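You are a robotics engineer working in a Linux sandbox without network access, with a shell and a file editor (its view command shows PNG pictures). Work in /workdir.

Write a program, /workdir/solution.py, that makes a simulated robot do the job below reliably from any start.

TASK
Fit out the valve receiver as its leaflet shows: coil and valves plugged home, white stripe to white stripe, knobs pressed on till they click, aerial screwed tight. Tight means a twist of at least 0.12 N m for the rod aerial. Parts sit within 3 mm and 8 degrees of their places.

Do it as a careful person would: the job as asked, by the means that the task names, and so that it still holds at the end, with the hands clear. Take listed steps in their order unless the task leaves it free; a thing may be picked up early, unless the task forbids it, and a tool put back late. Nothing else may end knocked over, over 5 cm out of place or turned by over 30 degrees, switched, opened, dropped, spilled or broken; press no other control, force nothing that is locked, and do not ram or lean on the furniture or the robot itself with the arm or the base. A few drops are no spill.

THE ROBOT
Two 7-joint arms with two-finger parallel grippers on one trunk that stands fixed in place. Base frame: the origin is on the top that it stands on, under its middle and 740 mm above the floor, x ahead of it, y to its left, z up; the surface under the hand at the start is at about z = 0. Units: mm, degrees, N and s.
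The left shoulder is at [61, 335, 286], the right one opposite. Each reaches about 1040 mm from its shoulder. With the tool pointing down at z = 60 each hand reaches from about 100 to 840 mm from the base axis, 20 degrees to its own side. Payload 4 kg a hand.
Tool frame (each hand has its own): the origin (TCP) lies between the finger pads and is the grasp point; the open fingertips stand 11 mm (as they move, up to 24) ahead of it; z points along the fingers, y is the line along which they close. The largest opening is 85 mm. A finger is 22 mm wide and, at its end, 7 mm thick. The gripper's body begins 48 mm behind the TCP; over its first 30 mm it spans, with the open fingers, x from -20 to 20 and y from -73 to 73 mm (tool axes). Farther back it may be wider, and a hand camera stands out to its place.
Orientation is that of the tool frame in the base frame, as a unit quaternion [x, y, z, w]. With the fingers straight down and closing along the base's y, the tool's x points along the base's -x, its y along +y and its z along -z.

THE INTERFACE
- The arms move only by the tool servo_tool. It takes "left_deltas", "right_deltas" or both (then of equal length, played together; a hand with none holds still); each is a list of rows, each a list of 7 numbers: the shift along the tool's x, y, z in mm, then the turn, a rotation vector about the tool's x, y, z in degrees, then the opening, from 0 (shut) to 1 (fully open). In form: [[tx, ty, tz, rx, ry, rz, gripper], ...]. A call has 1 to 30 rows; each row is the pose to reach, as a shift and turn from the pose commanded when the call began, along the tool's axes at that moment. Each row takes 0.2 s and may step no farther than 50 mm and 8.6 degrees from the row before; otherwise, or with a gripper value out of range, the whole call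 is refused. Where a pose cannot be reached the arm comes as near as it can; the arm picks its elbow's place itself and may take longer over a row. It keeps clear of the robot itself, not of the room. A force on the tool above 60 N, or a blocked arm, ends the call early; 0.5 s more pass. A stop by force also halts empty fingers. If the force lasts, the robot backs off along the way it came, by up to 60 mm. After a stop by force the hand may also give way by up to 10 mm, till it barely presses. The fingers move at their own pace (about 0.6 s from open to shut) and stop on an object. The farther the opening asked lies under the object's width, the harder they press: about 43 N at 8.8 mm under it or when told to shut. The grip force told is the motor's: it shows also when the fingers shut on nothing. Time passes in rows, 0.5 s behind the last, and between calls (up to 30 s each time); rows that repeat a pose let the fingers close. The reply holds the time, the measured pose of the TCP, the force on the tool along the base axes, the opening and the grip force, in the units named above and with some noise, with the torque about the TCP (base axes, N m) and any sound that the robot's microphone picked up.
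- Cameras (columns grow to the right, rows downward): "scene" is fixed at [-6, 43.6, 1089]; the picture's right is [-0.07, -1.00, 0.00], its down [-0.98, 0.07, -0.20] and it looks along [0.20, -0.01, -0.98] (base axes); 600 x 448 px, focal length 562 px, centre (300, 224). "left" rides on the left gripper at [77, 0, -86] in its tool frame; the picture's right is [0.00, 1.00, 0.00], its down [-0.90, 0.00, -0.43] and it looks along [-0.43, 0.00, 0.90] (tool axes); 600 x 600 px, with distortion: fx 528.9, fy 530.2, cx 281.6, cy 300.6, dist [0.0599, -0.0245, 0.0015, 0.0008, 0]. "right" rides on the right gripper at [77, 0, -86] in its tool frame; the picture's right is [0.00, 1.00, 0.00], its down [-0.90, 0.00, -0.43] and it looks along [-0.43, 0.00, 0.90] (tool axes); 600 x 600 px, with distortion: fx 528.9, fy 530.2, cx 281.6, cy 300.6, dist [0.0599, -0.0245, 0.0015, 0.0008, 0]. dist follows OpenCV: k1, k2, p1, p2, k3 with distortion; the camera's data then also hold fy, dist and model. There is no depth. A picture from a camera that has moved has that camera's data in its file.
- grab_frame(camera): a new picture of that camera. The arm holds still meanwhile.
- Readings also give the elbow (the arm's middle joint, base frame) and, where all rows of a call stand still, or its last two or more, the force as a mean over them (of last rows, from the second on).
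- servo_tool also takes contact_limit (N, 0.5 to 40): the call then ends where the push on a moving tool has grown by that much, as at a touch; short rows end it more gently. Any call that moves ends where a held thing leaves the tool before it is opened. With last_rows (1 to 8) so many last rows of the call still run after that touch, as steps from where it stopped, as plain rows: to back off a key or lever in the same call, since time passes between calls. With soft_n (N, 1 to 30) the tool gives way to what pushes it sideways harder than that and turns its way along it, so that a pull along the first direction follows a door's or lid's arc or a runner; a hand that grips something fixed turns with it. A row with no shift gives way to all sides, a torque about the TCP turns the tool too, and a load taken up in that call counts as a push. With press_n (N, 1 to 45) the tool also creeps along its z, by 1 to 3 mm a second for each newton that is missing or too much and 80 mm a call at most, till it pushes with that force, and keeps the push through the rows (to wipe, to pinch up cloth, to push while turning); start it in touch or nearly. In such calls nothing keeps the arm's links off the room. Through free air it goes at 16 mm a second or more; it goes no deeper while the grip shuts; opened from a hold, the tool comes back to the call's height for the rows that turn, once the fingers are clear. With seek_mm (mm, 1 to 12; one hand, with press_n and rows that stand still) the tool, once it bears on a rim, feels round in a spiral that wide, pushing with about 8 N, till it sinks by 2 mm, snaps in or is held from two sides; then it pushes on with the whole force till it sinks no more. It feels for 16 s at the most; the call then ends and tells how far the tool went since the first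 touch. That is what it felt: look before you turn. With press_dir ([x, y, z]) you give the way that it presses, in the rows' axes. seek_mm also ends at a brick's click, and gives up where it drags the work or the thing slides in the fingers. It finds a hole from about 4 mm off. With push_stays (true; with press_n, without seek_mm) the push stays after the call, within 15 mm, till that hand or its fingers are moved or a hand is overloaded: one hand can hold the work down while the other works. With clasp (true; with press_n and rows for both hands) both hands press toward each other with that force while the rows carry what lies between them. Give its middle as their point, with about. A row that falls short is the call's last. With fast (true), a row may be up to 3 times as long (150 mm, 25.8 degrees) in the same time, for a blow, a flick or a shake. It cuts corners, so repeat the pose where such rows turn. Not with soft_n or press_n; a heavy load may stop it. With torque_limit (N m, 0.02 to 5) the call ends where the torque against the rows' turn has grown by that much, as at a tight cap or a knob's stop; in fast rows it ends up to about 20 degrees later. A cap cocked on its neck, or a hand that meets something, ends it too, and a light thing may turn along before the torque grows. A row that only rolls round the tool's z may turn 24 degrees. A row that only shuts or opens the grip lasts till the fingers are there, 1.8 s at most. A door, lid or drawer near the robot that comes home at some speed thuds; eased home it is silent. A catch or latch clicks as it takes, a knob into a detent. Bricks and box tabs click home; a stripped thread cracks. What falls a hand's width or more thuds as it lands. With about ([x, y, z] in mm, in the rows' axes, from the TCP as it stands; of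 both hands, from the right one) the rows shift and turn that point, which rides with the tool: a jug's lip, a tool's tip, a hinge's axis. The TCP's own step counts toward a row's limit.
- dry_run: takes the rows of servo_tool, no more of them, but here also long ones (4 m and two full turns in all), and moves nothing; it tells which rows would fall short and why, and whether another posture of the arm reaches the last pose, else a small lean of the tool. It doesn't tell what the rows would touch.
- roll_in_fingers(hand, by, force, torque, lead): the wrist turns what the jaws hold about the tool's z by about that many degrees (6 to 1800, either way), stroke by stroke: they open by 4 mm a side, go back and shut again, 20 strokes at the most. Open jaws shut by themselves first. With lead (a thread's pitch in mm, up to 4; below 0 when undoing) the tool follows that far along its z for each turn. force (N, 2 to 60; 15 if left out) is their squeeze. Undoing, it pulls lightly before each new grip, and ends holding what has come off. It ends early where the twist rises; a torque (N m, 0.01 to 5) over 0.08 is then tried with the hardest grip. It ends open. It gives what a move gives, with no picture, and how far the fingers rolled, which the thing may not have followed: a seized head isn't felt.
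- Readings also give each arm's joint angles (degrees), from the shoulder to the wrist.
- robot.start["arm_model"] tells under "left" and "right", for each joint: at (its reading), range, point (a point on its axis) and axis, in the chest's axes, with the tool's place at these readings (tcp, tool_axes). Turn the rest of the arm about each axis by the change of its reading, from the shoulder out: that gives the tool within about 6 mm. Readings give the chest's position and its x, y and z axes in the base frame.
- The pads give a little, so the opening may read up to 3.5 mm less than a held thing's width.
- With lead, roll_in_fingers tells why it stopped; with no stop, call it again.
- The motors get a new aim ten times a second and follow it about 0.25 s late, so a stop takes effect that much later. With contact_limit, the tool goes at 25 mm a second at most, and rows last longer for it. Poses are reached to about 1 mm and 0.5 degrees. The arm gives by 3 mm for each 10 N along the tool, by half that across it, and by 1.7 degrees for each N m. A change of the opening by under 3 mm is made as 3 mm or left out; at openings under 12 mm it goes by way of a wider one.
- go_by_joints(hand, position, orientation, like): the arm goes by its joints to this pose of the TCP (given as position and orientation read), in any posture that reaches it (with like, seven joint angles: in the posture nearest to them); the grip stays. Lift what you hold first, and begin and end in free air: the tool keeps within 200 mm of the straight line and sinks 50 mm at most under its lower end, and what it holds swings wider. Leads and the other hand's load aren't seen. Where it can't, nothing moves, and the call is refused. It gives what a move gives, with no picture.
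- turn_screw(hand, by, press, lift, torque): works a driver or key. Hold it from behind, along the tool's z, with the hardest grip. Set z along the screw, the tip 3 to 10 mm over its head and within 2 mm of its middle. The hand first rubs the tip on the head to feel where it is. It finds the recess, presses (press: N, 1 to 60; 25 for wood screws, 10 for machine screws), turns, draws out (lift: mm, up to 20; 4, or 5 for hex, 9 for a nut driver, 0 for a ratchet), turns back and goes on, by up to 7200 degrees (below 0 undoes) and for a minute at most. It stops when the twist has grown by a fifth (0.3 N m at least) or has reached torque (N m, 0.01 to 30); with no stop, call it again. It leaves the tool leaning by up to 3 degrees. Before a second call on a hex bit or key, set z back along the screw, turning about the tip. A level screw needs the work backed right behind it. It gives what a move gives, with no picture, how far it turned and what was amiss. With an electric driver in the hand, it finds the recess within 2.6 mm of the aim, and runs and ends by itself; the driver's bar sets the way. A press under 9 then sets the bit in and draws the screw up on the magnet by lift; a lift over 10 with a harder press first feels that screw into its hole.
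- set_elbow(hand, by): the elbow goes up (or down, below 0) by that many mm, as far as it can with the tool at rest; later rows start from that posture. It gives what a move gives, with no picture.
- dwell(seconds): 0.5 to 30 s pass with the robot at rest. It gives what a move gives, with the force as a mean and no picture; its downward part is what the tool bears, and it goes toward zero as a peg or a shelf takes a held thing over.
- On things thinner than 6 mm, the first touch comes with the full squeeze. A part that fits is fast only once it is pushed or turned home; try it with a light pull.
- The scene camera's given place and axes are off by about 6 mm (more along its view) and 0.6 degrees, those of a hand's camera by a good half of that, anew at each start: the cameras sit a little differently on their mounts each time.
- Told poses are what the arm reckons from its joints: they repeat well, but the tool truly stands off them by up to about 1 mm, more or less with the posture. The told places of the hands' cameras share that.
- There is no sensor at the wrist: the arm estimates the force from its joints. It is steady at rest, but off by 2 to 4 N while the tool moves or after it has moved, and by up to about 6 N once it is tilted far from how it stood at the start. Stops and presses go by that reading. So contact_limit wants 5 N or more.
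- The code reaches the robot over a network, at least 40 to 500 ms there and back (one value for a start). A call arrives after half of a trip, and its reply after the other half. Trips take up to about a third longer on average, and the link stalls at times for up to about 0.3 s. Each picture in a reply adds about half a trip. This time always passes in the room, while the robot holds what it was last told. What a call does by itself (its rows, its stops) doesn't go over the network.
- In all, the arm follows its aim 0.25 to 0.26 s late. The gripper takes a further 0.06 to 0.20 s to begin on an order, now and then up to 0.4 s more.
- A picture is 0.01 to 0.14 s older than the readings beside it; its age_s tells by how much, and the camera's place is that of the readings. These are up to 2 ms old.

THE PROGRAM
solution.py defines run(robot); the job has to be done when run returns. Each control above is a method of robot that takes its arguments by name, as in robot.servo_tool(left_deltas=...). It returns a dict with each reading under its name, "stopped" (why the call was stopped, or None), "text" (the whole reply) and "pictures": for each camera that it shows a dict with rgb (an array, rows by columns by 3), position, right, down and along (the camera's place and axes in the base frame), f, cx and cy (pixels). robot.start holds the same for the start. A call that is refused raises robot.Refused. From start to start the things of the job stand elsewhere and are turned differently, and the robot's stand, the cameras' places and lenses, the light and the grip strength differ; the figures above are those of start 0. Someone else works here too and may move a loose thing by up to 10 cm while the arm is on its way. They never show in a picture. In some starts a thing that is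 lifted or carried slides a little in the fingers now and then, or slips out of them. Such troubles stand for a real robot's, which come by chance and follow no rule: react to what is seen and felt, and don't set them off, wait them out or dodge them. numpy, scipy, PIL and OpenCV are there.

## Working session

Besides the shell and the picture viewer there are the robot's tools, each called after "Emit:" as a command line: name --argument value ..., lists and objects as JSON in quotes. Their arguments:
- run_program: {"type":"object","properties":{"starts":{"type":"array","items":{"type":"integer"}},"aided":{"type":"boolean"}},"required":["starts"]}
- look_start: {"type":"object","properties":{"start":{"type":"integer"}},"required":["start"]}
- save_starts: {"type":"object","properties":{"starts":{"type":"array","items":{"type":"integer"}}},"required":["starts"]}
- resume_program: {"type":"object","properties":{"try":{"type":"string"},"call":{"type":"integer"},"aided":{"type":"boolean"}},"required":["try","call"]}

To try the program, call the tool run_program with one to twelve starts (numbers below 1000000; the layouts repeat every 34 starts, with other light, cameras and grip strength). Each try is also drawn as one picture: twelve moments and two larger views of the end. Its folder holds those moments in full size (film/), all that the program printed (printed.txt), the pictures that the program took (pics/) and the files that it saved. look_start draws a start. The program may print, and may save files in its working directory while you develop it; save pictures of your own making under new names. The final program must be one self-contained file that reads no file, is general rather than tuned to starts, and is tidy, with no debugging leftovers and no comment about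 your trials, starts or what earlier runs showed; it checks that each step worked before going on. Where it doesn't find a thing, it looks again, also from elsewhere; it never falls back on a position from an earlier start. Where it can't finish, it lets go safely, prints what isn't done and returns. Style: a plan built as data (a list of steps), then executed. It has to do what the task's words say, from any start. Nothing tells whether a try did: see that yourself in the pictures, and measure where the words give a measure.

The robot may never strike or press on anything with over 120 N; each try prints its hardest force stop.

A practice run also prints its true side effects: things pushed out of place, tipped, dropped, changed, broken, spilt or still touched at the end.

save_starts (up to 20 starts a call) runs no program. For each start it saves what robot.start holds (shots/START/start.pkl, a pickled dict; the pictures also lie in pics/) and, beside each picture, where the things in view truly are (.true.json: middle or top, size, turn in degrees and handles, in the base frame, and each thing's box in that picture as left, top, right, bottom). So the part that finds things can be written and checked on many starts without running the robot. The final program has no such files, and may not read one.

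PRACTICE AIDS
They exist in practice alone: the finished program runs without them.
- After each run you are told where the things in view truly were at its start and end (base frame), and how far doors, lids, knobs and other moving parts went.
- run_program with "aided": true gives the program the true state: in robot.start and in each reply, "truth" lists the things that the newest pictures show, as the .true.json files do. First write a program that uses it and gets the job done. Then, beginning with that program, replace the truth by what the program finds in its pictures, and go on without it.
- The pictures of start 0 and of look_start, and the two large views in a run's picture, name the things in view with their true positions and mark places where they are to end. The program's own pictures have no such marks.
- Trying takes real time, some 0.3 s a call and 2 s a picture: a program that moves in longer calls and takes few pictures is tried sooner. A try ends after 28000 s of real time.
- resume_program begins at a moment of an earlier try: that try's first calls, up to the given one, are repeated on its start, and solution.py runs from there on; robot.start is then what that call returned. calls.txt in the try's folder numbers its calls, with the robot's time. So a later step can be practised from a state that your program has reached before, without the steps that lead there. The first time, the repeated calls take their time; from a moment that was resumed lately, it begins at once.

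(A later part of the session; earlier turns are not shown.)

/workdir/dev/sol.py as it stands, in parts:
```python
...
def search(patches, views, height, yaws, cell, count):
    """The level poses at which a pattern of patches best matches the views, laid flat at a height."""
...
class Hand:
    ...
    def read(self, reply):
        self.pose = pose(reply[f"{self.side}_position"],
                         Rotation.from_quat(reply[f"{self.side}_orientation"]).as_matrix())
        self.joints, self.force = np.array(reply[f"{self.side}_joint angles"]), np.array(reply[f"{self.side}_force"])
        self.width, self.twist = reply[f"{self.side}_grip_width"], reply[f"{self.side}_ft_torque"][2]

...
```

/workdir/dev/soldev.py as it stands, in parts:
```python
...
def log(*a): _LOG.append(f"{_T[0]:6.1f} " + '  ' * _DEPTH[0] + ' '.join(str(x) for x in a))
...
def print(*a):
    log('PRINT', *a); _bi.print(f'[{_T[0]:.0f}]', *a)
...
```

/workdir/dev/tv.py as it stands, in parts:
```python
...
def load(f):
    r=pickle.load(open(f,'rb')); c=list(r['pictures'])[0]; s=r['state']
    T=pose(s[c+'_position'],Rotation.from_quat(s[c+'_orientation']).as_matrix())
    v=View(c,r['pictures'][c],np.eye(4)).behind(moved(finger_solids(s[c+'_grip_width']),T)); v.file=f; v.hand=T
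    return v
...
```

```bash
cd /workdir && python - <<'E'
from PIL import Image
import glob
fs=sorted(glob.glob('runs/023_start17/pics/*right.png'))
print([f[-13:-10] for f in fs])
sel=['036','061','077','093','125','150']
ims=[]
for s in sel:
    f=[x for x in fs if abs(int(x[-13:-10])-int(s))<=1][0]
    ims.append(Image.open(f).resize((400,400)))
W=Image.new('RGB',(1200,800))
for i,im in enumerate(ims): W.paste(im,((i%3)*400,(i//3)*400))
W.save('tmp/a.png')
E
```

```text
['000', '006', '009', '030', '033', '036', '044', '046', '050', '065', '068', '075', '077', '081', '094', '097', '100', '113', '115', '119', '131', '134', '137', '149', '151', '155', '168', '171', '177', '179', '183', '196', '198', '205', '207', '210', '223', '225', '232', '234', '237', '250', '252', '259', '261', '264', '277', '279', '282', '294', '297', '307', '310', '313', '319', '323', '334', '336', '338', '385', '387', '413', '428', '431', '462', '464', '466', '512', '526', '531', '533', '571', '585', '590', '599', '603', '605', '642', '657', '661', '671', '675', '677', '730', '732', '735', '745', '747', '767', '769', '772', '786', '790', '792']Traceback (most recent call last):
  File "<stdin>", line 8, in <module>
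IndexError: list index out of range
```

View /workdir/tmp/a.png

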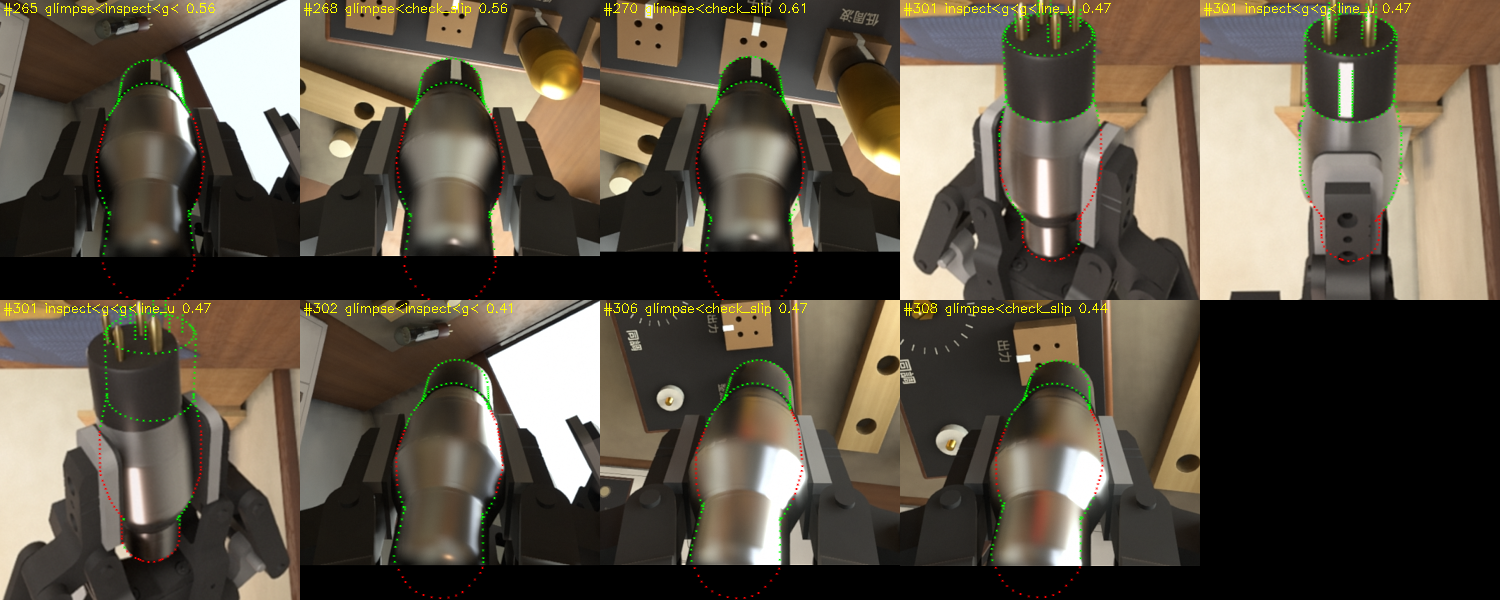

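```bash
cd /workdir && python - <<'E'
from PIL import Image
sel=['033','036','050','081','137','155']
W=Image.new('RGB',(1350,900))
for i,s in enumerate(sel): W.paste(Image.open(f'runs/023_start17/pics/{s}_right.png').resize((450,450)),((i%3)*450,(i//3)*450))
W.save('tmp/a.png')
E
```

```text
(no output)
```

View /workdir/tmp/a.png

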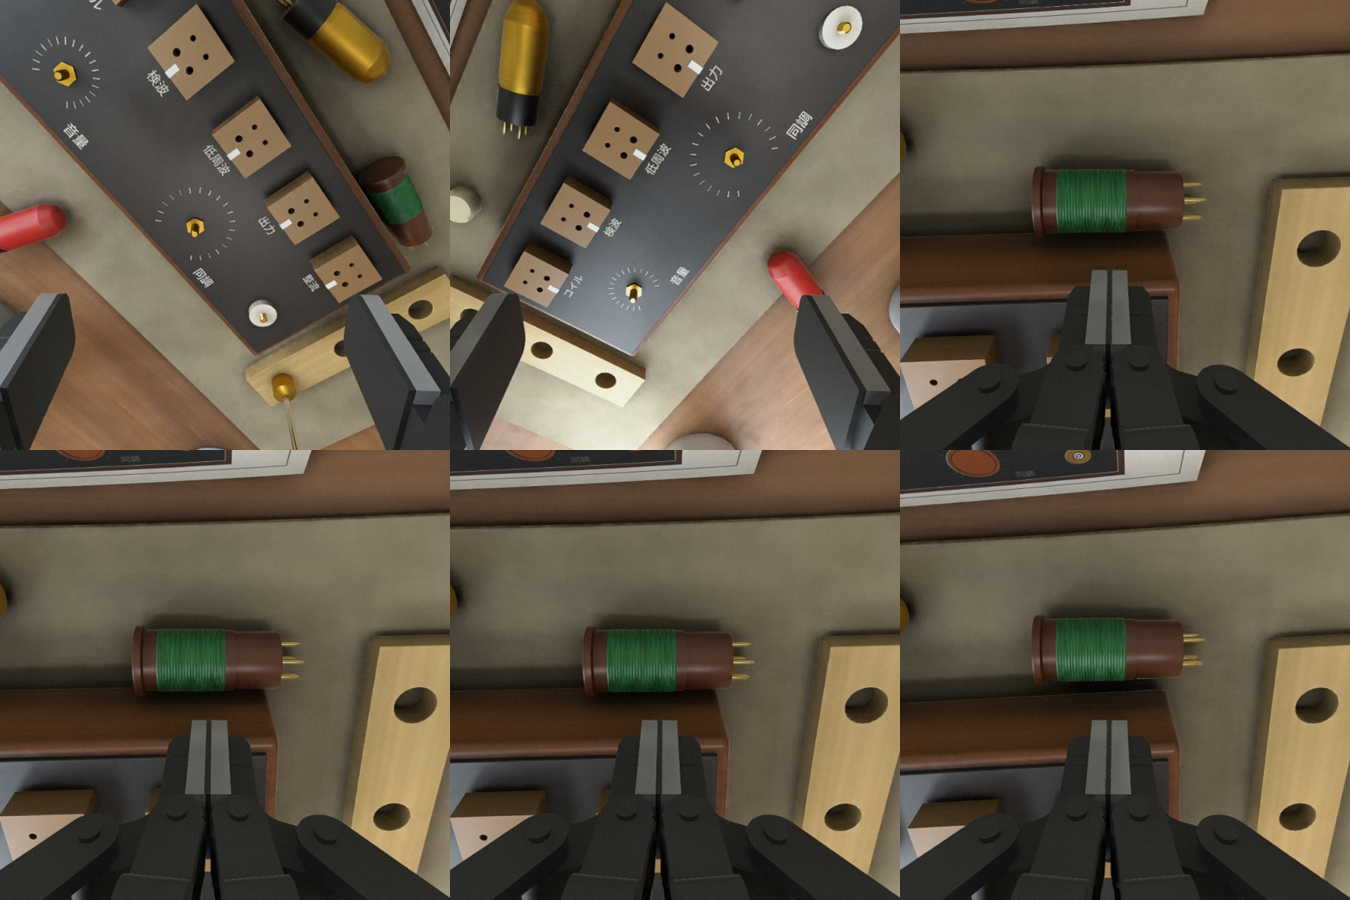

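```bash
cd /workdir && tmp/L 023 2 1373 1576 190 | grep -v "pic \|dry\|confirm " | sed -n '20,200p' | cut -c1-200
```

```text
1398.0 > line_up right
1398.0 > inspect right
1401.9 #612 go_by r [350.1 -70.2 345.3] J [10 2 3 115 -50 66 -105] F [-1.2 -1.8 -0.6] w 7.6 40.9 tz -0.08 
1406.5 #613 go_by l [350. 47.2 315.2] J [16 4 4 119 -54 60 -72] F [2.8 2.9 2.8] w 85.3 0.1 tz -0.23 
1407.5 #614 go_by r [349.9 -70.3 345.4] J [10 2 3 115 -50 66 -105] F [-1.2 -1.7 -0.6] w 7.6 40.7 tz -0.08 
1415.1 #616 go_by r [350.2 -70.4 345.1] J [11 2 3 116 -50 66 15] F [-0.1 1.4 -0.4] w 7.6 41.1 tz 0.12 
1422.8 #618 go_by r [349.9 -70.3 345.4] J [12 2 4 115 -50 66 135] F [0.7 -0.6 -0.9] w 7.6 41.1 tz 0.21 
1422.8 inspect right [-0. -0.4 101.5] [0.3 0.3 -100.]
1428.3 #621 go_by l [350.6 334.1 330.4] J [8 -3 9 105 0 78 0] F [0.8 -1. 2.2] w 85.3 0.1 tz 0.02 
1436.1 #622 go_by r [394.4 -88.5 281.8] J [36 15 -1 94 1 70 1] F [-1.5 0.8 -0.3] w 7.6 40.8 tz -0.08 
1436.1 check_slip right [4. 62.8 46.8]
1436.1 confirm_cabinet 0.67 [272.9 -53.5 86.6 0.2 -1.1 2.6]
1437.9 #624 servo r [395.2 -89.1 221.4] J [35 18 -1 101 1 59 1] F [-1.1 2. -0.3] w 7.6 41.1 tz -0.07 
1437.9 check_slip right [1.8 68.2 46.8]
1437.9 confirm_cabinet 0.68 [272.7 -53.6 86.4 0.4 -1.1 2.6]
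1439.4 #626 servo r [395.8 -90.2 205.] J [35 19 -1 103 1 56 1] F [-2.2 1.9 -2.1] w 7.6 41.5 tz -0.27 
1441.6 #627 servo r [395.6 -90.2 196.8] J [35 20 -1 104 1 55 1] F [-0.1 2.6 0.7] w 7.6 41.0 tz -0.07 {'cl': 5.0} STOP
1441.6 standing_proud right [-0.4 -0. 15.8 0.1 0.1 -159.8]
1443.3 #628 servo r [396.2 -90.4 227.2] J [35 18 -1 101 1 60 2] F [0. 0.1 -0.9] w 7.6 41.2 tz 0.0 
1443.3 TROUBLE the rod aerial does not sit on its stud
1443.3 PRINT Trouble: the rod aerial does not sit on its stud.
1443.3 > recover 
1444.8 #629 servo r [395.9 -89.7 322.3] J [34 13 -2 88 1 77 2] F [-0.5 -0.8 -1.4] w 7.6 41.0 tz -0.1 
1444.8 > screw_on rod aerial
1444.8 > set_on_stud rod aerial
1444.8 > line_up right
1444.8 > inspect right
1449.4 #630 go_by l [350.3 47.2 314.8] J [14 5 2 118 -54 60 -72] F [3.4 2.2 4.] w 85.3 0.0 tz -0.2 
1457.1 #631 go_by r [350. -72. 346.7] J [14 1 7 115 -50 67 135] F [-0.5 -0.2 0.8] w 7.6 41.4 tz 0.07 
1464.7 #633 go_by r [349.9 -71.9 346.3] J [12 2 4 115 -50 67 15] F [0.9 2.3 -1.] w 7.6 41.9 tz 0.23 
1472.4 #635 go_by r [349.8 -72. 347.] J [10 2 2 115 -50 67 -105] F [-0.1 1.4 0.1] w 7.6 41.7 tz 0.08 
1472.4 inspect right [-0.1 -0.2 100.8] [0.4 0.2 -100.]
1477.9 #638 go_by l [350.4 334.1 330.5] J [7 -3 8 105 0 78 0] F [0.3 -0.6 2.4] w 85.3 0.1 tz 0.01 
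1484.6 #639 go_by r [394.5 -90.6 280.1] J [35 15 -1 94 1 70 1] F [-1.8 0.2 -0.9] w 7.6 41.2 tz -0.1 
1484.6 check_slip right [1.3 64.8 61.4]
1484.6 confirm_cabinet 0.67 [272.8 -53.6 86.4 0.4 -1.1 2.6]
1486.3 #641 servo r [396. -90.2 219.8] J [35 18 -1 101 1 59 1] F [-1.2 1.7 -1.3] w 7.6 41.3 tz -0.1 
1486.3 TROUBLE the rod aerial has shifted in the right hand
1486.3 PRINT Trouble: the rod aerial has shifted in the right hand.
1486.3 > recover 
1488.3 #643 servo r [395.5 -90.1 321.4] J [34 14 -2 88 1 77 1] F [-1. 1.2 -2.1] w 7.6 41.1 tz -0.04 
1488.3 > screw_on rod aerial
1488.3 > set_on_stud rod aerial
1488.3 > line_up right
1488.3 > inspect right
1492.9 #644 go_by l [349.9 47.4 315.1] J [13 4 1 119 -54 59 -72] F [3.4 0.1 3.4] w 85.3 0.1 tz -0.23 
1500.5 #645 go_by r [350.3 -71. 346.] J [12 2 4 115 -50 66 134] F [-0.3 -0.8 -1.] w 7.6 41.3 tz 0.02 
1508.2 #647 go_by r [350.4 -71.7 346.4] J [10 2 3 115 -50 66 15] F [0. 0.6 0.2] w 7.6 40.9 tz 0.07 
1515.8 #649 go_by r [350.2 -71.5 346.6] J [8 1 1 115 -50 66 -105] F [0.2 1.3 -1.9] w 7.6 41.0 tz 0.1 
1515.8 inspect right [-0.1 -0.3 101.] [0.6 -0. -100.]
1521.3 #652 go_by l [350.9 334.2 330.2] J [6 -3 6 105 0 78 0] F [0.3 -1.2 0.6] w 85.3 0.0 tz 0.03 
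1528.0 #653 go_by r [394.8 -90.9 280.7] J [34 15 -2 94 1 70 1] F [-1.2 0.7 -1.8] w 7.1 41.5 tz -0.2 
1528.0 check_slip right [2.9 64.8 58.]
1528.0 confirm_cabinet 0.66 [272.9 -53.7 86.1 0.5 -1.1 2.6]
1529.8 #655 servo r [395.5 -91.3 220.1] J [34 18 -2 101 1 59 1] F [-0.2 1.9 0.1] w 7.1 40.9 tz -0.09 
1529.8 check_slip right [2.1 53.5 58.]
1529.8 confirm_cabinet 0.64 [272.8 -53.7 86.4 0.4 -1.2 2.6]
1531.3 #657 servo r [395.8 -90.9 204.7] J [34 20 -2 103 1 56 1] F [0.2 -0.8 -0.8] w 7.1 41.1 tz -0.11 
1534.9 #658 servo r [396.5 -90.4 186.5] J [34 21 -2 104 1 53 1] F [0.7 1.2 0.1] w 7.1 41.3 tz 0.04 {'cl': 5.0} STOP
1534.9 standing_proud right [-0.2 -0.5 5.8 -0.4 -0.3 -160.2]
1536.0 #659 servo r [396.5 -90.4 186.5] J [34 21 -2 104 1 53 1] F [0.1 0.7 0.3] w 24.8 0.1 tz 0.04 
1537.4 #660 servo r [396.4 -91. 244.5] J [34 17 -2 99 1 63 1] F [0.3 1.1 -1.1] w 24.8 0.1 tz 0.01 
1538.3 #661 servo r [396.4 -91. 244.1] J [34 17 -2 99 1 63 1] F [0.3 1.2 -1.2] w 24.8 0.1 tz 0.0 
1539.5 #662 go_by r [396.7 -89.3 239.3] J [34 17 -2 99 1 62 -4] F [-0.3 1.3 0.4] w 24.8 0.2 tz -0.04 
1539.5 > run_down right rod aerial
1541.3 #663 servo r [396.5 -89.8 184.5] J [34 21 -2 105 1 53 -4] F [-0.6 0.3 -0.8] w 24.8 0.1 tz 0.04 
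1565.6 #664 roll_ r [397. -90.4 183.5] J [75 29 57 106 -28 59 -155] F [-1.3 0.4 -1.4] w 13.7 0.2 tz -0.08 {'by': 360} fingers rolled: 360.0 strokes: 3
1568.6 #665 servo r [396.2 -90.2 183.] J [78 80 123 106 -71 117 -175] F [0.2 1.8 1.2] w 13.7 0.1 tz -0.24 
1569.5 #666 servo r [396.2 -91.5 183.5] J [78 80 123 106 -70 117 -176] F [-1.1 1.2 0.6] w 13.7 0.1 tz -0.11 
1570.5 #667 servo r [395.9 -92.7 183.1] J [78 80 123 107 -70 117 -175] F [0.1 2. 0.] w 13.7 0.0 tz -0.11 
1570.5 TROUBLE the right hand did not get where it should
1571.6 #668 servo r [395.9 -92.6 183.3] J [78 80 123 107 -70 117 -175] F [0.1 2.1 0.1] w 24.8 0.1 tz -0.12 
1571.6 PRINT Trouble: the right hand did not get where it should.
1571.6 > recover 
1572.8 #669 servo r [395. -94.9 213.3] J [77 77 124 104 -68 118 -175] F [-1.2 1.8 -2.3] w 24.8 0.0 tz -0.22 
1573.7 #670 servo r [394.7 -95.9 224.5] J [78 75 124 103 -66 118 -175] F [-1.2 -0.1 -2.] w 24.8 0.1 tz -0.08 
1573.7 > screw_on rod aerial
1574.7 #671 servo r [393.9 -97.6 235.] J [78 74 125 102 -65 118 -175] F [0. 0.7 -2.] w 24.8 0.0 tz -0.02 
1574.7 TROUBLE the right arm finds no free way
1574.7 PRINT Trouble: the right arm finds no free way.
1574.7 > recover 
```

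```bash
cd /workdir && python - <<'E'
import pickle
for s in (9,1,17):
    R=pickle.load(open(f'runs/023_start{s}/rec.pkl','rb'))
    for i,(n,k,r) in enumerate(R['calls']):
        if n=='roll_in_fingers':
            p=R['calls'][i-1][2]
            h=k['hand']
            print(s,i+1,[round(x) for x in p[h+'_joint angles']],'->',[round(x) for x in r[h+'_joint angles']], round(r['t']-p['t']), r[h+'_position'], [l for l in r['text'].split('\n') if not l.startswith(('left','right','chest','t:'))])
E
```

```text
9 434 [47, 32, -1, 87, 1, 61, -1] -> [70, 34, 36, 88, -22, 64, -161] 22 [393.7, 38.3, 182.8] ['fingers rolled: 360.0', 'strokes: 3']
9 436 [41, 33, -10, 86, 6, 62, -5] -> [69, 34, 35, 88, -22, 64, -162] 23 [393.9, 37.6, 182.1] ['fingers rolled: 360.0', 'strokes: 3']
1 480 [60, 41, 0, 70, 0, 69, -2] -> [78, 43, 34, 72, -24, 72, -166] 23 [338.5, 164.3, 182.6] ['fingers rolled: 360.0', 'strokes: 3']
17 736 [45, 10, 1, 120, 0, 50, 1] -> [102, 20, 74, 122, -24, 55, -149] 26 [280.2, -110.2, 184.8] ['fingers rolled: 360.0', 'strokes: 3']
17 738 [70, 11, 30, 121, -7, 50, 9] -> [102, 20, 74, 122, -24, 55, -149] 24 [280.6, -110.0, 184.3] ['fingers rolled: 360.0', 'strokes: 3']
17 740 [70, 11, 30, 121, -7, 50, 9] -> [101, 21, 73, 122, -24, 55, -149] 25 [280.7, -109.3, 183.1] ['fingers rolled: 360.0', 'strokes: 3']
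17 757 [46, 10, 2, 120, -1, 50, 2] -> [101, 20, 73, 122, -24, 55, -149] 25 [280.3, -109.4, 183.8] ['fingers rolled: 360.0', 'strokes: 3']
17 759 [70, 11, 29, 121, -7, 50, 8] -> [103, 21, 76, 122, -25, 55, -149] 25 [280.5, -109.6, 182.7] ['fingers rolled: 360.0', 'strokes: 3']
```

```bash
cd /workdir && cat > tmp/t30.py <<'E'
import re,sys,glob
for f in sorted(sum((glob.glob(f'runs/{r}_start*/log.txt') for r in sys.argv[1:]),[])):
    L=open(f).read().split('\n'); name=None; out=None
    for i,l in enumerate(L):
        m=re.search(r'> push_home (\w+)',l)
        if m: name=m[1]
        if 'standing_proud' in l and out is None and 'cl' in L[i-1].replace('contact_limit','cl') and 'servo' in L[i-1]:
            v=[float(x) for x in re.search(r'\[(.*)\]',l)[1].split()]
            z0=float(re.search(r'\[(.*?)\]',L[i-1])[1].split()[2]); s=f'{f[5:-8]} {name} '
            for k in range(i-1,min(i+40,len(L))):
                if 'servo' in L[k]:
                    z=float(re.search(r'\[(.*?)\]',L[k])[1].split()[2]); F=[float(x) for x in re.search(r'F \[(.*?)\]',L[k])[1].split()]
                    if z-z0+v[2]>20 : break
                    s+=f'{z-z0+v[2]:.1f}/{F[2]:.0f}'+(f'~{(F[0]**2+F[1]**2)**.5:.0f}' if (F[0]**2+F[1]**2)>64 else '')+('*' if 'heard' in L[k] else '')+('S' if 'seek_mm' in L[k] else '')+' '
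            if 'aerial' not in ' '.join(L[max(0,i-60):i]): print(s)
E
python tmp/t30.py 023 019
python - <<'E'
import pickle,glob,numpy as np
from scipy.spatial.transform import Rotation as R
for f in sorted(glob.glob('/workdir/runs/*/rec.pkl')):
    try: C=pickle.load(open(f,'rb'))['calls']
    except Exception as e: continue
    out=[]
    for i,(n,k,r) in enumerate(C):
        if n=='roll_in_fingers' and not isinstance(r,str) and i and not isinstance(C[i-1][2],str):
            p=C[i-1][2]; h=k['hand']
            if h+'_orientation' not in p: continue
            d=(R.from_quat(p[h+'_orientation']).inv()*R.from_quat(r[h+'_orientation'])).as_rotvec(degrees=True)[2]
            out.append(f"{k['by']}:{p[h+'_joint angles'][6]:.0f}>{r[h+'_joint angles'][6]:.0f}({d:.0f},{r.get('strokes')})")
    if out: print(f[14:-8],*out[:9])
E
```

```text
019_start3 green 10.8/1 10.3/9 9.6/11 8.8/11 8.3/13 8.3/3 8.3/12 6.4/19 4.4/25 0.2/25* 0.3/4 -0.9/1 
019_start4 red 9.8/2 8.9/7 7.0/8 6.2/10 5.9/11 5.3/12 5.3/5 5.3/11 0.6/12* 0.6/4 -0.9/1 
019_start4 gold 10.6/3 8.9/7 6.8/8 6.3/10 5.8/12 5.8/8 5.3/14 0.6/14* 0.6/9 0.3/4 
019_start4 silver 5.1/-2 4.2/6 3.1/10 2.7/12 2.7/1 2.7/11 -1.7/9* -1.8/2 -2.0/2 
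019_start4 clear 7.5/-2 6.9/6 6.2/10 5.2/12 5.3/2 5.2/12 0.4/10* 0.4/2 0.4/1 
019_start4 cream 0.8/4 0.7/10 0.6/13 0.7/6 0.6/15 0.5/24 0.1/32 -1.9/32 -3.8/32 -3.5/6 -5.0/2 
019_start4 orange 1.3/2 1.2/9 1.1/14 1.2/5 1.1/14 1.0/24 -0.4/32~8* -0.4/7 -0.4/1 
019_start5 red 3.6/1 3.5/8 3.1/10 3.0/12 3.0/1 3.0/10 1.8/15 -2.1/16* -2.1/0 -2.2/-0 
019_start5 gold 6.6/1 6.3/8 5.8/10 5.4/12 5.4/3 5.4/11 4.4/16 0.6/19* 0.6/4 -0.5/0 
019_start5 silver 6.7/-3 5.7/4 4.5/9 4.0/11 3.7/12 3.8/-0 3.8/10 -0.3/10* -0.3/-0 -0.1/0 
019_start5 clear 7.5/-3 6.4/6 5.0/10 4.8/10 4.2/14 4.6/-0 4.5/10 0.3/12* 0.3/-0 0.3/-0 
019_start5 cream 10.8/1 7.0/1 3.0/2 0.3/5 0.2/12 0.3/5 0.1/14 -0.8/22* -0.8/4 -0.8/0 
023_start1 green 9.2/-2 9.1/6 6.7/6 6.6/10 6.2/12 6.2/0 6.2/8 6.0/16 3.9/20 0.1/22* 0.1/2 0.0/0 
023_start1 red 10.2/1 8.8/5 7.4/8 5.5/10 4.8/11 4.5/12 4.5/4 4.3/12 -0.4/9* -0.4/2 -1.6/0 
023_start1 gold 10.3/4 9.7/8 8.2/9 6.1/6 5.3/10 4.5/12 4.5/4 4.2/13 -0.1/11* -0.1/4 -1.3/1 
023_start1 silver 6.1/-2 5.9/7 5.4/9 5.2/10 4.7/12 4.6/2 4.6/10 4.0/15 0.5/15* 0.5/3 -0.6/0 
023_start1 clear 10.1/3 9.7/7 7.1/8 7.1/9 6.4/11 6.3/12 6.4/5 6.2/11 5.3/16 0.9/17* 0.9/6 -0.3/1 
023_start1 cream 9.2/0 5.7/2 2.4/2 0.6/6 0.5/11 0.5/12 0.6/3 0.5/10 0.4/18 0.3/26~9 -1.7/29~10 -4.5/30 -4.2/4 -5.5/-0 
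023_start17 red 11.6/1 9.6/6 6.9/6 6.1/10 5.8/10 5.2/12 5.2/5 5.1/13 0.7/12* 0.7/5 -0.8/2 
023_start17 gold 5.7/-2 5.0/4 4.3/8 3.2/11 2.9/12 2.9/2 3.0/9 2.8/16 -1.4/15* -1.3/2 -1.3/1 
023_start17 silver 6.8/2 4.2/5 3.2/9 2.9/11 1.6/12 1.7/7 1.3/15 -3.0/13* -2.8/7 -2.3/2 
023_start17 clear 10.9/2 10.0/7 8.6/8 6.3/8 5.9/12 5.9/4 5.4/12 0.2/9* 0.2/5 -0.8/2 
023_start17 cream 0.6/4 0.4/12 0.6/5 0.4/15 0.1/25 -2.2/30* -2.2/5 -3.3/2 
023_start17 orange 3.7/1 1.0/2 0.9/10 0.8/12 0.9/3 0.8/12 0.7/21 0.6/30 -1.7/32~8* -3.4/-0 -2.6/0 
023_start2 red 6.9/2 5.6/7 3.8/10 3.1/10 2.2/13 2.2/4 1.8/15 -2.5/16* -2.5/8 -2.6/2 
023_start2 silver 3.3/2 3.3/8 2.3/12 2.3/4 2.2/12 -2.3/11* -2.3/4 -3.3/2 
023_start2 clear 8.5/1 8.5/8 8.5/10 8.6/12 8.6/5 8.6/13 8.6/19 8.5/25 8.5/29 8.4/37 8.4/38 8.2/3 7.1/0 
023_start2 cream 0.3/1 0.1/10 -0.0/12 0.2/4 -0.0/12 -0.1/20 -0.2/28~9 -2.7/31* -2.6/5 -3.8/2 
023_start2 orange 0.9/4 0.7/11 0.7/13 0.8/4 0.7/13 0.6/23 -0.3/31* -0.3/4 -0.4/1 
023_start3 green 10.9/0 10.4/10 10.2/10 9.1/12 9.2/3 8.6/13 6.8/16 5.2/24 0.6/21* 0.6/2 -0.6/1 
023_start3 red 7.4/0 7.3/10 7.3/12 7.4/1 7.3/11 7.2/19 6.2/26 3.0/26 1.6/31 -3.7/27* -3.7/4 -4.6/0 
023_start3 gold 10.0/2 9.4/10 9.1/11 8.1/11 7.2/12 7.4/4 5.6/10 4.9/19 -0.7/13* -0.7/4 -1.8/1 
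023_start3 silver 1.4/4 1.4/9 1.3/11 1.3/13 1.4/6 1.3/13 0.4/18 0.3/24 -0.7/29 -1.4/32 -2.2/35 -2.5/37 -2.5/39 -2.2/7 -2.1/2 
023_start9 red 10.0/1 8.5/4 7.3/6 5.7/7 4.8/9 4.1/11 4.0/11 3.6/13 3.6/1 3.6/8 3.3/14 -0.5/15* -0.5/2 -1.5/-1 
023_start9 silver 9.7/2 8.4/6 6.4/6 5.3/9 4.6/10 4.5/11 4.2/14 4.2/2 4.2/9 0.2/11* 0.2/2 -0.5/2 
023_start9 clear 6.1/-4 5.3/4 4.4/8 4.1/9 3.6/12 3.8/-0 3.8/8 -0.7/7* -0.8/-0 -0.8/-0 
023_start9 cream 8.6/1 8.7/6 1.8/-1 -0.3/1 -0.4/7 -0.4/10 -0.5/13~9 -0.4/2 -0.4/7 -0.5/12~9 -0.5/18~12 -0.8/23~13 -3.0/26~12 -5.5/28~11 -5.2/3 -6.6/-1 
019_start4 360:-7>-9(0,4) 360:-7>-9(0,4) 360:-8>-9(0,4) 360:-8>-9(0,4) 360:-8>-10(0,4) 360:-9>-6(-4,5)
019_start5 360:5>6(-0,4) 360:7>8(-0,4) 360:8>7(0,4) 360:9>8(-0,4) 360:8>8(-0,4) 360:9>14(-6,5)
023_start1 360:-2>-166(-180,3)
023_start17 360:1>-149(180,3) 360:9>-149(180,3) 360:9>-149(180,3) 360:2>-149(180,3) 360:8>-149(-180,3)
023_start2 360:-4>-155(-180,3)
023_start9 360:-1>-161(180,3) 360:-5>-162(-180,3)
```

```bash
cd /workdir && grep -n "roll_in" runs/019_start4/solution.py; tmp/L 023 2 790 886 170 | grep -v "go_by\|dry\|confirm [a-z]* [a-z]* True" | tail -62; cat tmp/t29.py
```

```text
1650:            reply = hand.command("roll_in_fingers", hand=hand.side, by=360, force=30, torque=0.17, lead=1.0)
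 792.0 #324 servo r [350.9 -505.9 329.7] J [-28 4 4 98 0 78 1] F [0.1 0.1 0.2] w 65.9 0.1 tz -0.15 
 795.5 #326 pic left
 795.5 #327 pic right
 795.5 check_hold left 0.57 [10.9 0.2 16.4] [-99.9 0.2 3.9]
 797.8 #328 servo r [349.7 -89.8 360.7] J [-10 1 -14 113 -49 70 19] F [0.7 -1.7 2.5] w 65.9 0.1 tz 0.16 
 801.2 #329 servo r [350.1 -48.2 318.6] J [-5 5 -18 118 -52 58 20] F [0.5 -1.5 3.4] w 65.9 0.0 tz 0.19 {'cl': 8}
 803.0 #330 servo r [350.2 -48.7 318.7] J [-6 5 -18 118 -52 58 20] F [0.7 -2.3 3.1] w 41.6 42.0 tz 0.47 
 804.5 #331 servo l [350. 9.9 284.6] J [16 9 -2 122 -62 52 -66] F [2.2 2. 2.5] w 60.5 0.1 tz -0.14 
 805.8 #332 servo l [350.1 46.8 318.8] J [12 5 1 119 -56 60 -70] F [2.4 0.3 4.3] w 60.5 0.0 tz -0.29 
 805.8 > line_up right
 805.8 > inspect right
 807.0 #333 servo l [350.1 46.8 318.6] J [12 5 1 119 -56 60 -70] F [2.4 0.2 4.2] w 85.3 0.0 tz -0.3 
 815.3 #336 pic left
 823.1 #338 pic left
 830.8 #340 pic left
 830.8 stripe 330.5 0.59 [-0.5 0.4 78.9] [0.1 -0.3 -100.] [-0.3 -2.5 2.4 -0.4 -0. -0.]
 830.8 #341 pic right
 830.8 inspect right [-0.4 0.4 78.6] [-0.1 -0.2 -100.]
 844.7 #345 pic right
 844.7 check_slip right [3.9 50.8 50.6]
 844.7 confirm_cabinet 0.70 [272.9 -53. 86.9 -0.2 -1.5 2.6]
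 846.4 #346 servo r [392.5 -13.3 208.] J [43 25 -2 93 2 61 2] F [-0.3 -1.1 -0.6] w 41.2 41.2 tz -0.01 
 846.4 #347 pic right
 846.4 check_slip right [4.4 49.5 50.6]
 846.4 confirm_cabinet 0.67 [272.6 -53.2 86.8 -0.1 -1.4 2.7]
 848.0 #348 servo r [392.4 -14. 192.6] J [42 26 -2 95 2 58 2] F [-1.2 -0.5 0.] w 41.2 40.4 tz -0.02 
 850.9 #349 servo r [393.3 -14. 176.8] J [42 27 -2 96 2 56 2] F [-0.2 0.7 1.] w 41.2 40.8 tz -0.18 {'cl': 6.0} STOP
 850.9 standing_proud right [0.1 -0.3 8.5 -0.1 0.1 -0.2]
 852.4 #350 servo r [393.5 -13.8 176.8] J [42 27 -2 96 2 56 2] F [-1.3 -0.5 7.9] w 41.6 40.5 tz -0.18 
 853.7 #351 servo r [393.7 -13.7 176.8] J [42 28 -2 96 2 56 2] F [-1.6 -1.2 10.4] w 41.6 40.7 tz -0.16 
 855.0 #352 servo r [393.7 -13.5 176.9] J [42 28 -2 96 2 56 2] F [-1.9 -0.9 11.6] w 41.2 40.8 tz -0.17 
 856.4 #353 servo r [393.3 -13.6 176.9] J [42 27 -2 96 2 56 2] F [0.6 1.4 5.3] w 41.6 40.9 tz -0.19 
 856.4 standing_proud right [0.1 0.1 8.6 -0.1 0.1 -0.2]
 856.4 standing_proud right [0.1 0.1 8.6 -0.1 0.1 -0.2]
 856.4 standing_proud right [0.1 0.1 8.6 -0.1 0.1 -0.2]
 857.9 #354 servo r [393.5 -13.5 176.9] J [42 28 -2 96 2 56 2] F [-0.7 -0.1 12.8] w 41.6 40.3 tz -0.18 
 859.4 #355 servo r [393.7 -13.1 176.9] J [42 27 -2 96 2 56 2] F [-0.6 -1.2 19.2] w 41.2 41.3 tz -0.16 
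 861.0 #356 servo r [395. -12. 176.8] J [42 27 -2 96 2 55 2] F [-1.9 -1.8 25.] w 41.6 41.3 tz -0.13 
 862.7 #357 servo r [395.9 -11.1 176.8] J [42 27 -2 96 2 55 2] F [-2.2 -2.6 29.1] w 41.2 40.4 tz -0.17 
 864.2 #358 servo r [396.2 -10.7 176.7] J [42 27 -2 96 2 54 2] F [-4.1 -3.3 36.7] w 41.2 40.8 tz -0.15 
 865.4 #359 servo r [396.2 -10.3 176.7] J [42 27 -2 96 3 54 2] F [-4.4 -3.6 38.2] w 41.2 39.8 tz -0.16 
 867.3 #360 servo r [393.6 -13.4 176.5] J [42 27 -2 96 2 56 2] F [1.2 1. 2.8] w 41.6 41.2 tz -0.15 
 868.5 #361 servo r [392.8 -14. 175.4] J [42 27 -2 96 2 55 2] F [-0.6 0.1 0.3] w 53.5 0.0 tz -0.13 
 870.0 #362 servo r [392.6 -13.3 205.9] J [42 25 -3 94 2 60 2] F [-1.7 -0.5 -0.8] w 53.5 0.0 tz -0.15 
 870.0 > press_down right clear valve
 871.4 #363 servo r [393. -13.5 241.] J [42 23 -3 90 2 66 2] F [-0.1 -0.7 0.] w 53.5 0.0 tz -0.18 
 872.7 #364 servo r [393. -13.5 240.6] J [42 23 -3 90 2 66 2] F [-0.2 -0.8 0.1] w 0.0 31.9 tz -0.18 
 875.0 #366 servo r [391.7 -13.8 234.9] J [43 23 -1 91 1 65 3] F [0.9 1.1 1.1] w 0.0 31.2 tz -0.06 
 878.3 #367 servo r [391.6 -14.6 212.3] J [43 25 -1 93 1 61 3] F [-0.1 0.1 1.5] w 0.0 31.4 tz -0.14 {'cl': 6.0}
 879.8 #368 servo r [391.8 -14.2 208.2] J [43 25 -1 94 1 61 3] F [-0.5 0.3 3.3] w 0.0 31.8 tz -0.05 
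 881.4 #369 servo r [391.9 -14.1 204.4] J [43 25 -1 94 2 60 2] F [1.1 0.1 2.6] w 0.0 31.9 tz -0.03 
 882.9 #370 servo r [392. -14. 200.7] J [43 25 -1 94 2 59 2] F [0.1 0.2 1.1] w 0.0 32.3 tz 0.02 
 884.4 #371 servo r [391.8 -14.4 230.7] J [43 24 -1 91 1 64 3] F [-1.6 -0.3 -2.3] w 0.0 31.8 tz -0.21 
 884.4 TROUBLE the clear valve does not go home
 884.4 PRINT Trouble: the clear valve does not go home.
 884.4 > recover 
 885.8 #372 servo r [391.1 -14.3 290.4] J [43 21 -2 84 1 74 3] F [0.4 -0.4 0.7] w 0.0 31.8 tz -0.16 
 885.8 > push_home clear valve
 885.8 > pick_up clear valve
 885.8 > close_in clear valve
 885.8 choose_grasp clear valve right cost 11 w 42/62 at [393. -14.4 168.8] lean 1 on part [-0. 0. 76.1]
import sys; sys.path.insert(0,'dev')
from rp import *
d=sys.argv[1]; ns=[int(x) for x in sys.argv[2].split(',')]; half=float(sys.argv[3]); size=int(sys.argv[4]); cols=int(sys.argv[5])
m,F=fits(d,max(ns),lambda n,s,fn:n in ns and hasattr(s,'name') and '_sc' not in fn and 'judge' not in fn)
ims=[]
for n in ns:
    c=[f for f in F if f[0]==n]
    if not c: continue
    f=c[-1] if 'check_hold' not in c[-1][1] and 'genexpr' not in c[-1][1] else max(c,key=lambda f:f[4].support)
    print(n,[(round(x[4].support,2),*np.round(x[4].pose[:3,3],1).tolist()) for x in c])
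    ims+=[draw(m,f[2],f[4].pose,v,size,half,f'#{n} {f[1][:18]} {f[4].support:.2f}') for v in f[4].views[-4:]]
mont(ims,cols,'/workdir/tmp/a.png')
```

```bash
cd /workdir && python tmp/t29.py runs/023_start2 340,341,345,347 70 375 4 2>&1 | tail -5
```

```text
340 [(np.float64(0.59), -0.5, 0.3, 77.2), (np.float64(0.59), -0.5, 0.3, 78.0), (np.float64(0.58), -0.5, 0.3, 76.4), (np.float64(0.59), -0.5, 0.4, 78.9), (np.float64(0.64), -0.4, 0.4, 78.6)]
341 [(np.float64(0.51), -0.2, 0.7, 77.6)]
345 [(np.float64(0.51), 0.7, 1.6, 76.5)]
347 [(np.float64(0.5), 0.7, 1.6, 76.5)]
```

View /workdir/tmp/a.png

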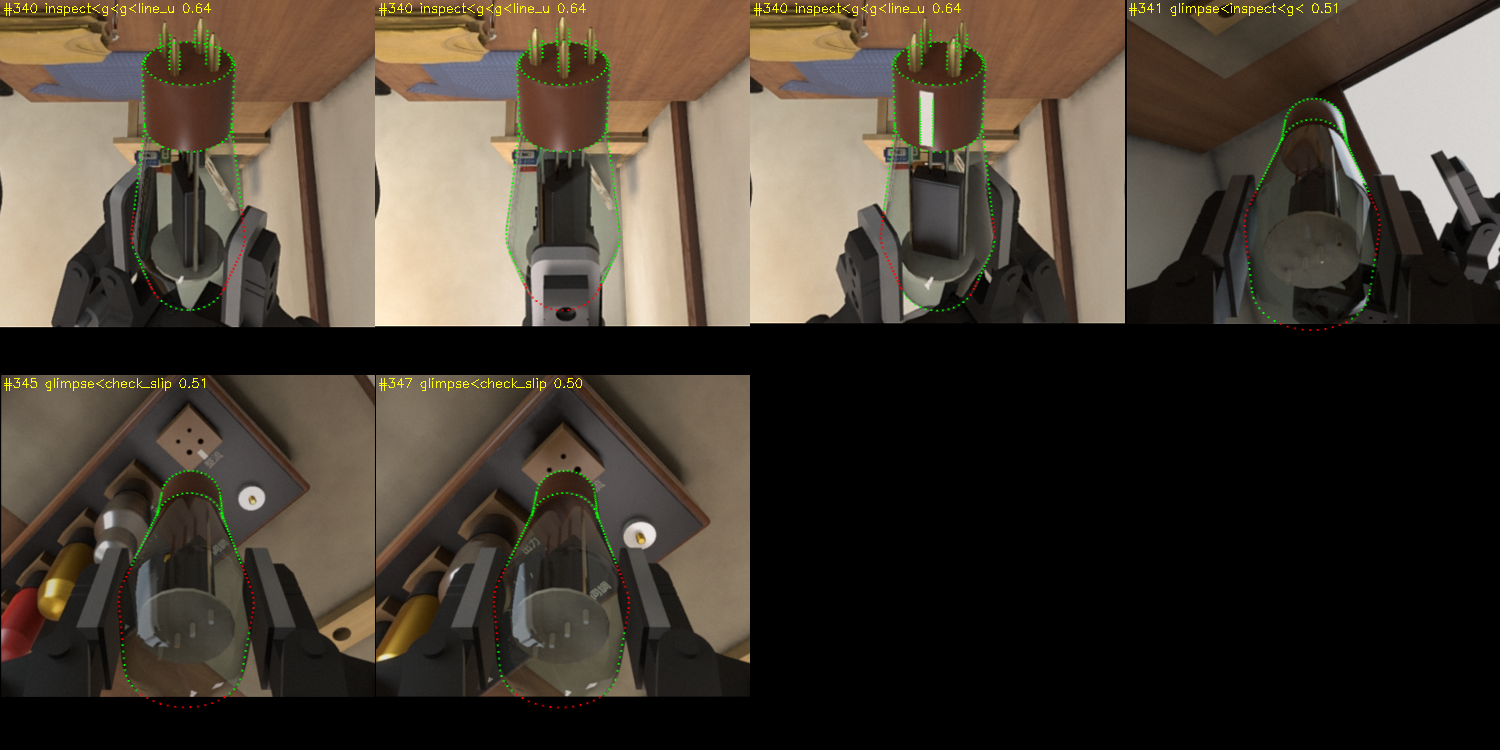

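```bash
cd /workdir && tmp/L 023 30 205 376 150 | grep -v "pic \|confirm\|find " | cut -c1-175 | head -90; grep -h -A1 "'cl': 8\|contact_limit': 8" runs/023_start{1,2,3,9,17}/log.txt | grep -o "w 3[3-9].[0-9] [34][0-9].[0-9]" | sort | uniq -c
```

```text
 211.0 #85 go_by l [188.6 -172.9 237.7] J [75 32 0 76 0 72 0] F [0.5 -0.3 1.2] w 0.0 35.8 tz 0.03 
 212.0 #86 servo l [188. -172.4 207.5] J [75 33 -1 80 0 67 -1] F [-1. 1. -0.1] w 0.0 34.6 tz 0.08 
 215.2 #87 servo l [188. -172.7 186.2] J [75 34 -1 82 0 64 -1] F [1.2 1.8 4.2] w 0.0 35.8 tz 0.17 {'cl': 6.0}
 216.7 #88 servo l [187.8 -172.5 185.9] J [75 34 -1 82 0 64 -1] F [-0.1 3.9 9.6] w 0.0 33.9 tz 0.19 
 218.1 #89 servo l [186.8 -171.1 185.1] J [75 34 -1 82 0 64 -1] F [-1.2 8.2 16.9] w 0.0 33.8 tz 0.2 
 219.5 #90 servo l [186.5 -170.9 184.8] J [75 34 -1 82 0 64 -1] F [-3.1 10.8 22.8] w 0.0 33.8 tz 0.17 
 220.9 #91 servo l [185.5 -169.8 183.6] J [75 34 -1 82 0 64 -1] F [-5.1 13.3 26.8] w 0.0 33.9 tz 0.22 
 222.3 #92 servo l [185. -169.5 183.1] J [75 34 -1 82 0 64 -1] F [-4.6 15.9 32.8] w 0.0 34.0 tz 0.18 
 223.7 #93 servo l [184.8 -169.9 183.3] J [75 35 -1 82 0 64 -1] F [-5. 17.9 39.1] w 0.0 33.5 tz 0.18 
 225.2 #94 servo l [184.7 -170. 183.3] J [75 34 -1 82 0 64 -1] F [-5.4 18. 45.4] w 0.0 33.3 tz 0.2 
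 226.4 #95 servo l [184.7 -170.2 183.3] J [75 34 -1 82 0 64 -1] F [-5.5 18.9 48.8] w 0.0 33.8 tz 0.22 
 227.4 #96 servo l [184.6 -170.3 183.3] J [75 34 -1 82 0 64 -1] F [-5.7 19.5 50.2] w 0.0 33.3 tz 0.22 
 229.6 #97 servo l [186.7 -172.4 185.3] J [75 34 -1 82 0 64 -1] F [-2. 3.5 7.9] w 0.0 33.6 tz 0.11 
 231.2 #98 servo l [188.3 -172.9 210.8] J [74 33 -1 80 0 68 -1] F [0.7 -0.3 -0.8] w 0.0 35.1 tz 0.02 heard: snap
 231.2 press_down left green coil proud -2.5
 232.3 #99 servo l [188. -172.8 243.7] J [74 31 -2 76 0 73 -1] F [0.2 0.6 -0.6] w 0.0 35.4 tz -0.06 
 232.3 > push_home red valve
 232.3 > pick_up red valve
 232.3 > close_in red valve
 232.3 choose_grasp red valve right cost 26 [-15.1 5.4 -0.] w 0/0 at [249.6 252.5 64.3] lean 0 on part [-38.6 3. 21.2]
 239.7 #100 go_by l [319.9 338.6 329.9] J [-1 -6 1 108 0 78 0] F [-0.4 -0.4 -0.6] w 0.0 35.1 tz 0.06 
 241.2 #101 servo r [344.7 -500.8 330.1] J [-30 3 2 99 0 78 1] F [0.8 0.1 -0.3] w 0.0 34.7 tz -0.04 
 241.2 #102 dry er); short by 150.0 mm and 33.0 degrees; another posture of the arm reaches the last pose)
 241.2 #103 dry ody; short by 186.0 mm and 40.0 degrees; another posture of the arm reaches the last pose)
 241.2 #104 dry ody; short by 182.0 mm and 38.0 degrees; another posture of the arm reaches the last pose)
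 241.2 > look_twice right
 241.2 TROUBLE the right arm finds no free way
 241.2 PRINT Trouble: the right arm finds no free way.
 241.2 > recover 
 241.2 > push_home red valve
 241.2 > pick_up red valve
 241.2 > close_in red valve
 241.2 choose_grasp red valve right cost 26 [-15.1 5.4 -0.] w 0/0 at [249.6 252.5 64.3] lean 0 on part [-38.6 3. 21.2]
 241.2 #105 dry every row is in reach
 241.2 #106 dry every row is in reach
 241.2 #107 dry every row is in reach
 241.2 > look_twice right
 241.2 TROUBLE the right arm finds no free way
 241.2 PRINT Trouble: the right arm finds no free way.
 241.2 > recover 
 241.2 > push_home red valve
 241.2 > pick_up red valve
 241.2 > close_in red valve
 241.2 choose_grasp red valve right cost 28 [-18.8 6.8 -0.] w 0/0 at [252.5 243. 63.4] lean 0 on part [-38.1 -3. 13.2]
 241.2 #108 dry every row is in reach
 241.2 #109 dry every row is in reach
 241.2 #110 dry every row is in reach
 241.2 > look_twice right
 254.6 #111 go_by r [225.5 168.2 244.2] J [70 32 -2 74 1 74 -2] F [-0.4 -1.1 1.6] w 0.0 34.6 tz 0.01 
 254.6 REFUSED go_by_joints it found no way there; nothing moved
 254.6 #114 dry every row is in reach
 254.6 REFUSED go_by_joints it found no way there; nothing moved
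 254.6 #116 dry every row is in reach
 256.2 #117 go_by r [225.7 168. 244.6] J [70 32 -2 74 1 74 -2] F [-0.4 -1.1 1.6] w 0.0 35.6 tz -0.01 
 256.2 REFUSED go_by_joints it found no way there; nothing moved
 256.2 #119 dry every row is in reach
 257.3 #120 go_by r [225.7 168. 244.6] J [70 32 -2 74 1 74 -2] F [-0.3 -1.1 1.6] w 0.0 34.9 tz -0.03 
 257.3 REFUSED go_by_joints it found no way there; nothing moved
 257.3 #122 dry every row is in reach
 259.4 #123 go_by r [225.6 168.2 304.1] J [70 30 -3 66 1 84 -2] F [-1.2 -0.4 -1.3] w 0.0 34.8 tz -0.09 
 259.4 REFUSED go_by_joints it found no way there; nothing moved
 259.4 #125 dry every row is in reach
 259.4 TROUBLE the right arm finds no free way
 259.4 PRINT Trouble: the right arm finds no free way.
 259.4 > recover 
 259.4 > push_home red valve
 259.4 > pick_up red valve
 259.4 > close_in red valve
 259.4 choose_grasp red valve right cost 28 [-18.8 6.8 -0.] w 0/0 at [252.5 243. 63.4] lean 0 on part [-38.1 -3. 13.2]
 259.4 #126 dry every row is in reach
 259.4 #127 dry every row is in reach
 259.4 #128 dry every row is in reach
 259.4 > look_twice right
 272.8 #129 go_by r [327.4 216. 245.2] J [74 46 26 52 -18 86 -164] F [-0.6 -0.6 -0.2] w 0.0 34.7 tz -0.06 
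 272.8 TROUBLE the right arm finds no free way
 272.8 PRINT Trouble: the right arm finds no free way.
 272.8 > recover 
 275.4 #131 servo l [320.4 338.5 390.] J [0 -7 1 98 0 89 0] F [0.6 0.8 0.4] w 0.0 35.0 tz -0.02 
 275.4 > push_home red valve
 275.4 > pick_up red valve
 275.4 > close_in red valve
 275.4 TROUBLE there is no room to take hold of the red valve
 275.4 PRINT Trouble: there is no room to take hold of the red valve.
 275.4 > recover 
 280.4 #132 servo l [320.1 338.5 450.] J [0 -7 1 86 0 100 0] F [0.6 0.3 0.3] w 0.0 36.0 tz -0.07 
 280.4 > push_home red valve
 280.4 > pick_up red valve
 280.4 > find_again red valve
 289.6 #133 go_by r [344.8 -501.2 330.2] J [-26 3 6 99 0 78 1] F [0.5 -0.9 1.9] w 0.0 35.2 tz -0.07 
 292.1 #134 go_by l [307. 310.1 389.6] J [8 -28 0 116 4 67 -10] F [2.6 0.3 0.1] w 0.0 35.1 tz 0.05 
      1 w 33.5 49.8
      1 w 33.6 41.4
      1 w 33.6 47.4
      1 w 33.7 39.1
      1 w 34.8 39.1
      1 w 34.9 37.5
      1 w 34.9 41.5
      1 w 35.1 49.7
      1 w 35.2 46.0
      1 w 35.2 48.0
```

Emit:
look_start --start 30

```text
t: 0.0
left_position: [439.4, 134.9, 328.3]
left_orientation: [0.0, 1.0, 0.0, 0.0]
left_force: [0.0, 0.0, 0.0]
left_ft_torque: [0.0, 0.0, 0.0]
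left_grip_width: 85.1
left_gripper_force: 0.1
left_joint angles: [5.9, 18.7, -29.9, 82.7, 9.3, 81.1, 144.1]
left_elbow: [192.1, 323.1, 685.1]
right_position: [410.9, -207.0, 353.2]
right_orientation: [0.0, 1.0, 0.001, 0.002]
right_force: [0.0, 0.0, 0.0]
right_ft_torque: [0.0, 0.0, 0.0]
right_grip_width: 85.1
right_gripper_force: 0.0
right_joint angles: [-28.2, 16.6, -62.8, 87.8, 14.9, 84.4, 145.0]
right_elbow: [157.0, -392.0, 691.0]
chest position: [0.0, -0.0, 285.8]
chest axes: [[1.0, 0.0, 0.0], [0.0, 1.0, 0.0], [0.0, 0.0, 1.0]]
pictures: runs/024_start30/pics/000_scene.png, runs/024_start30/pics/000_right.png, runs/024_start30/pics/000_left.png
```

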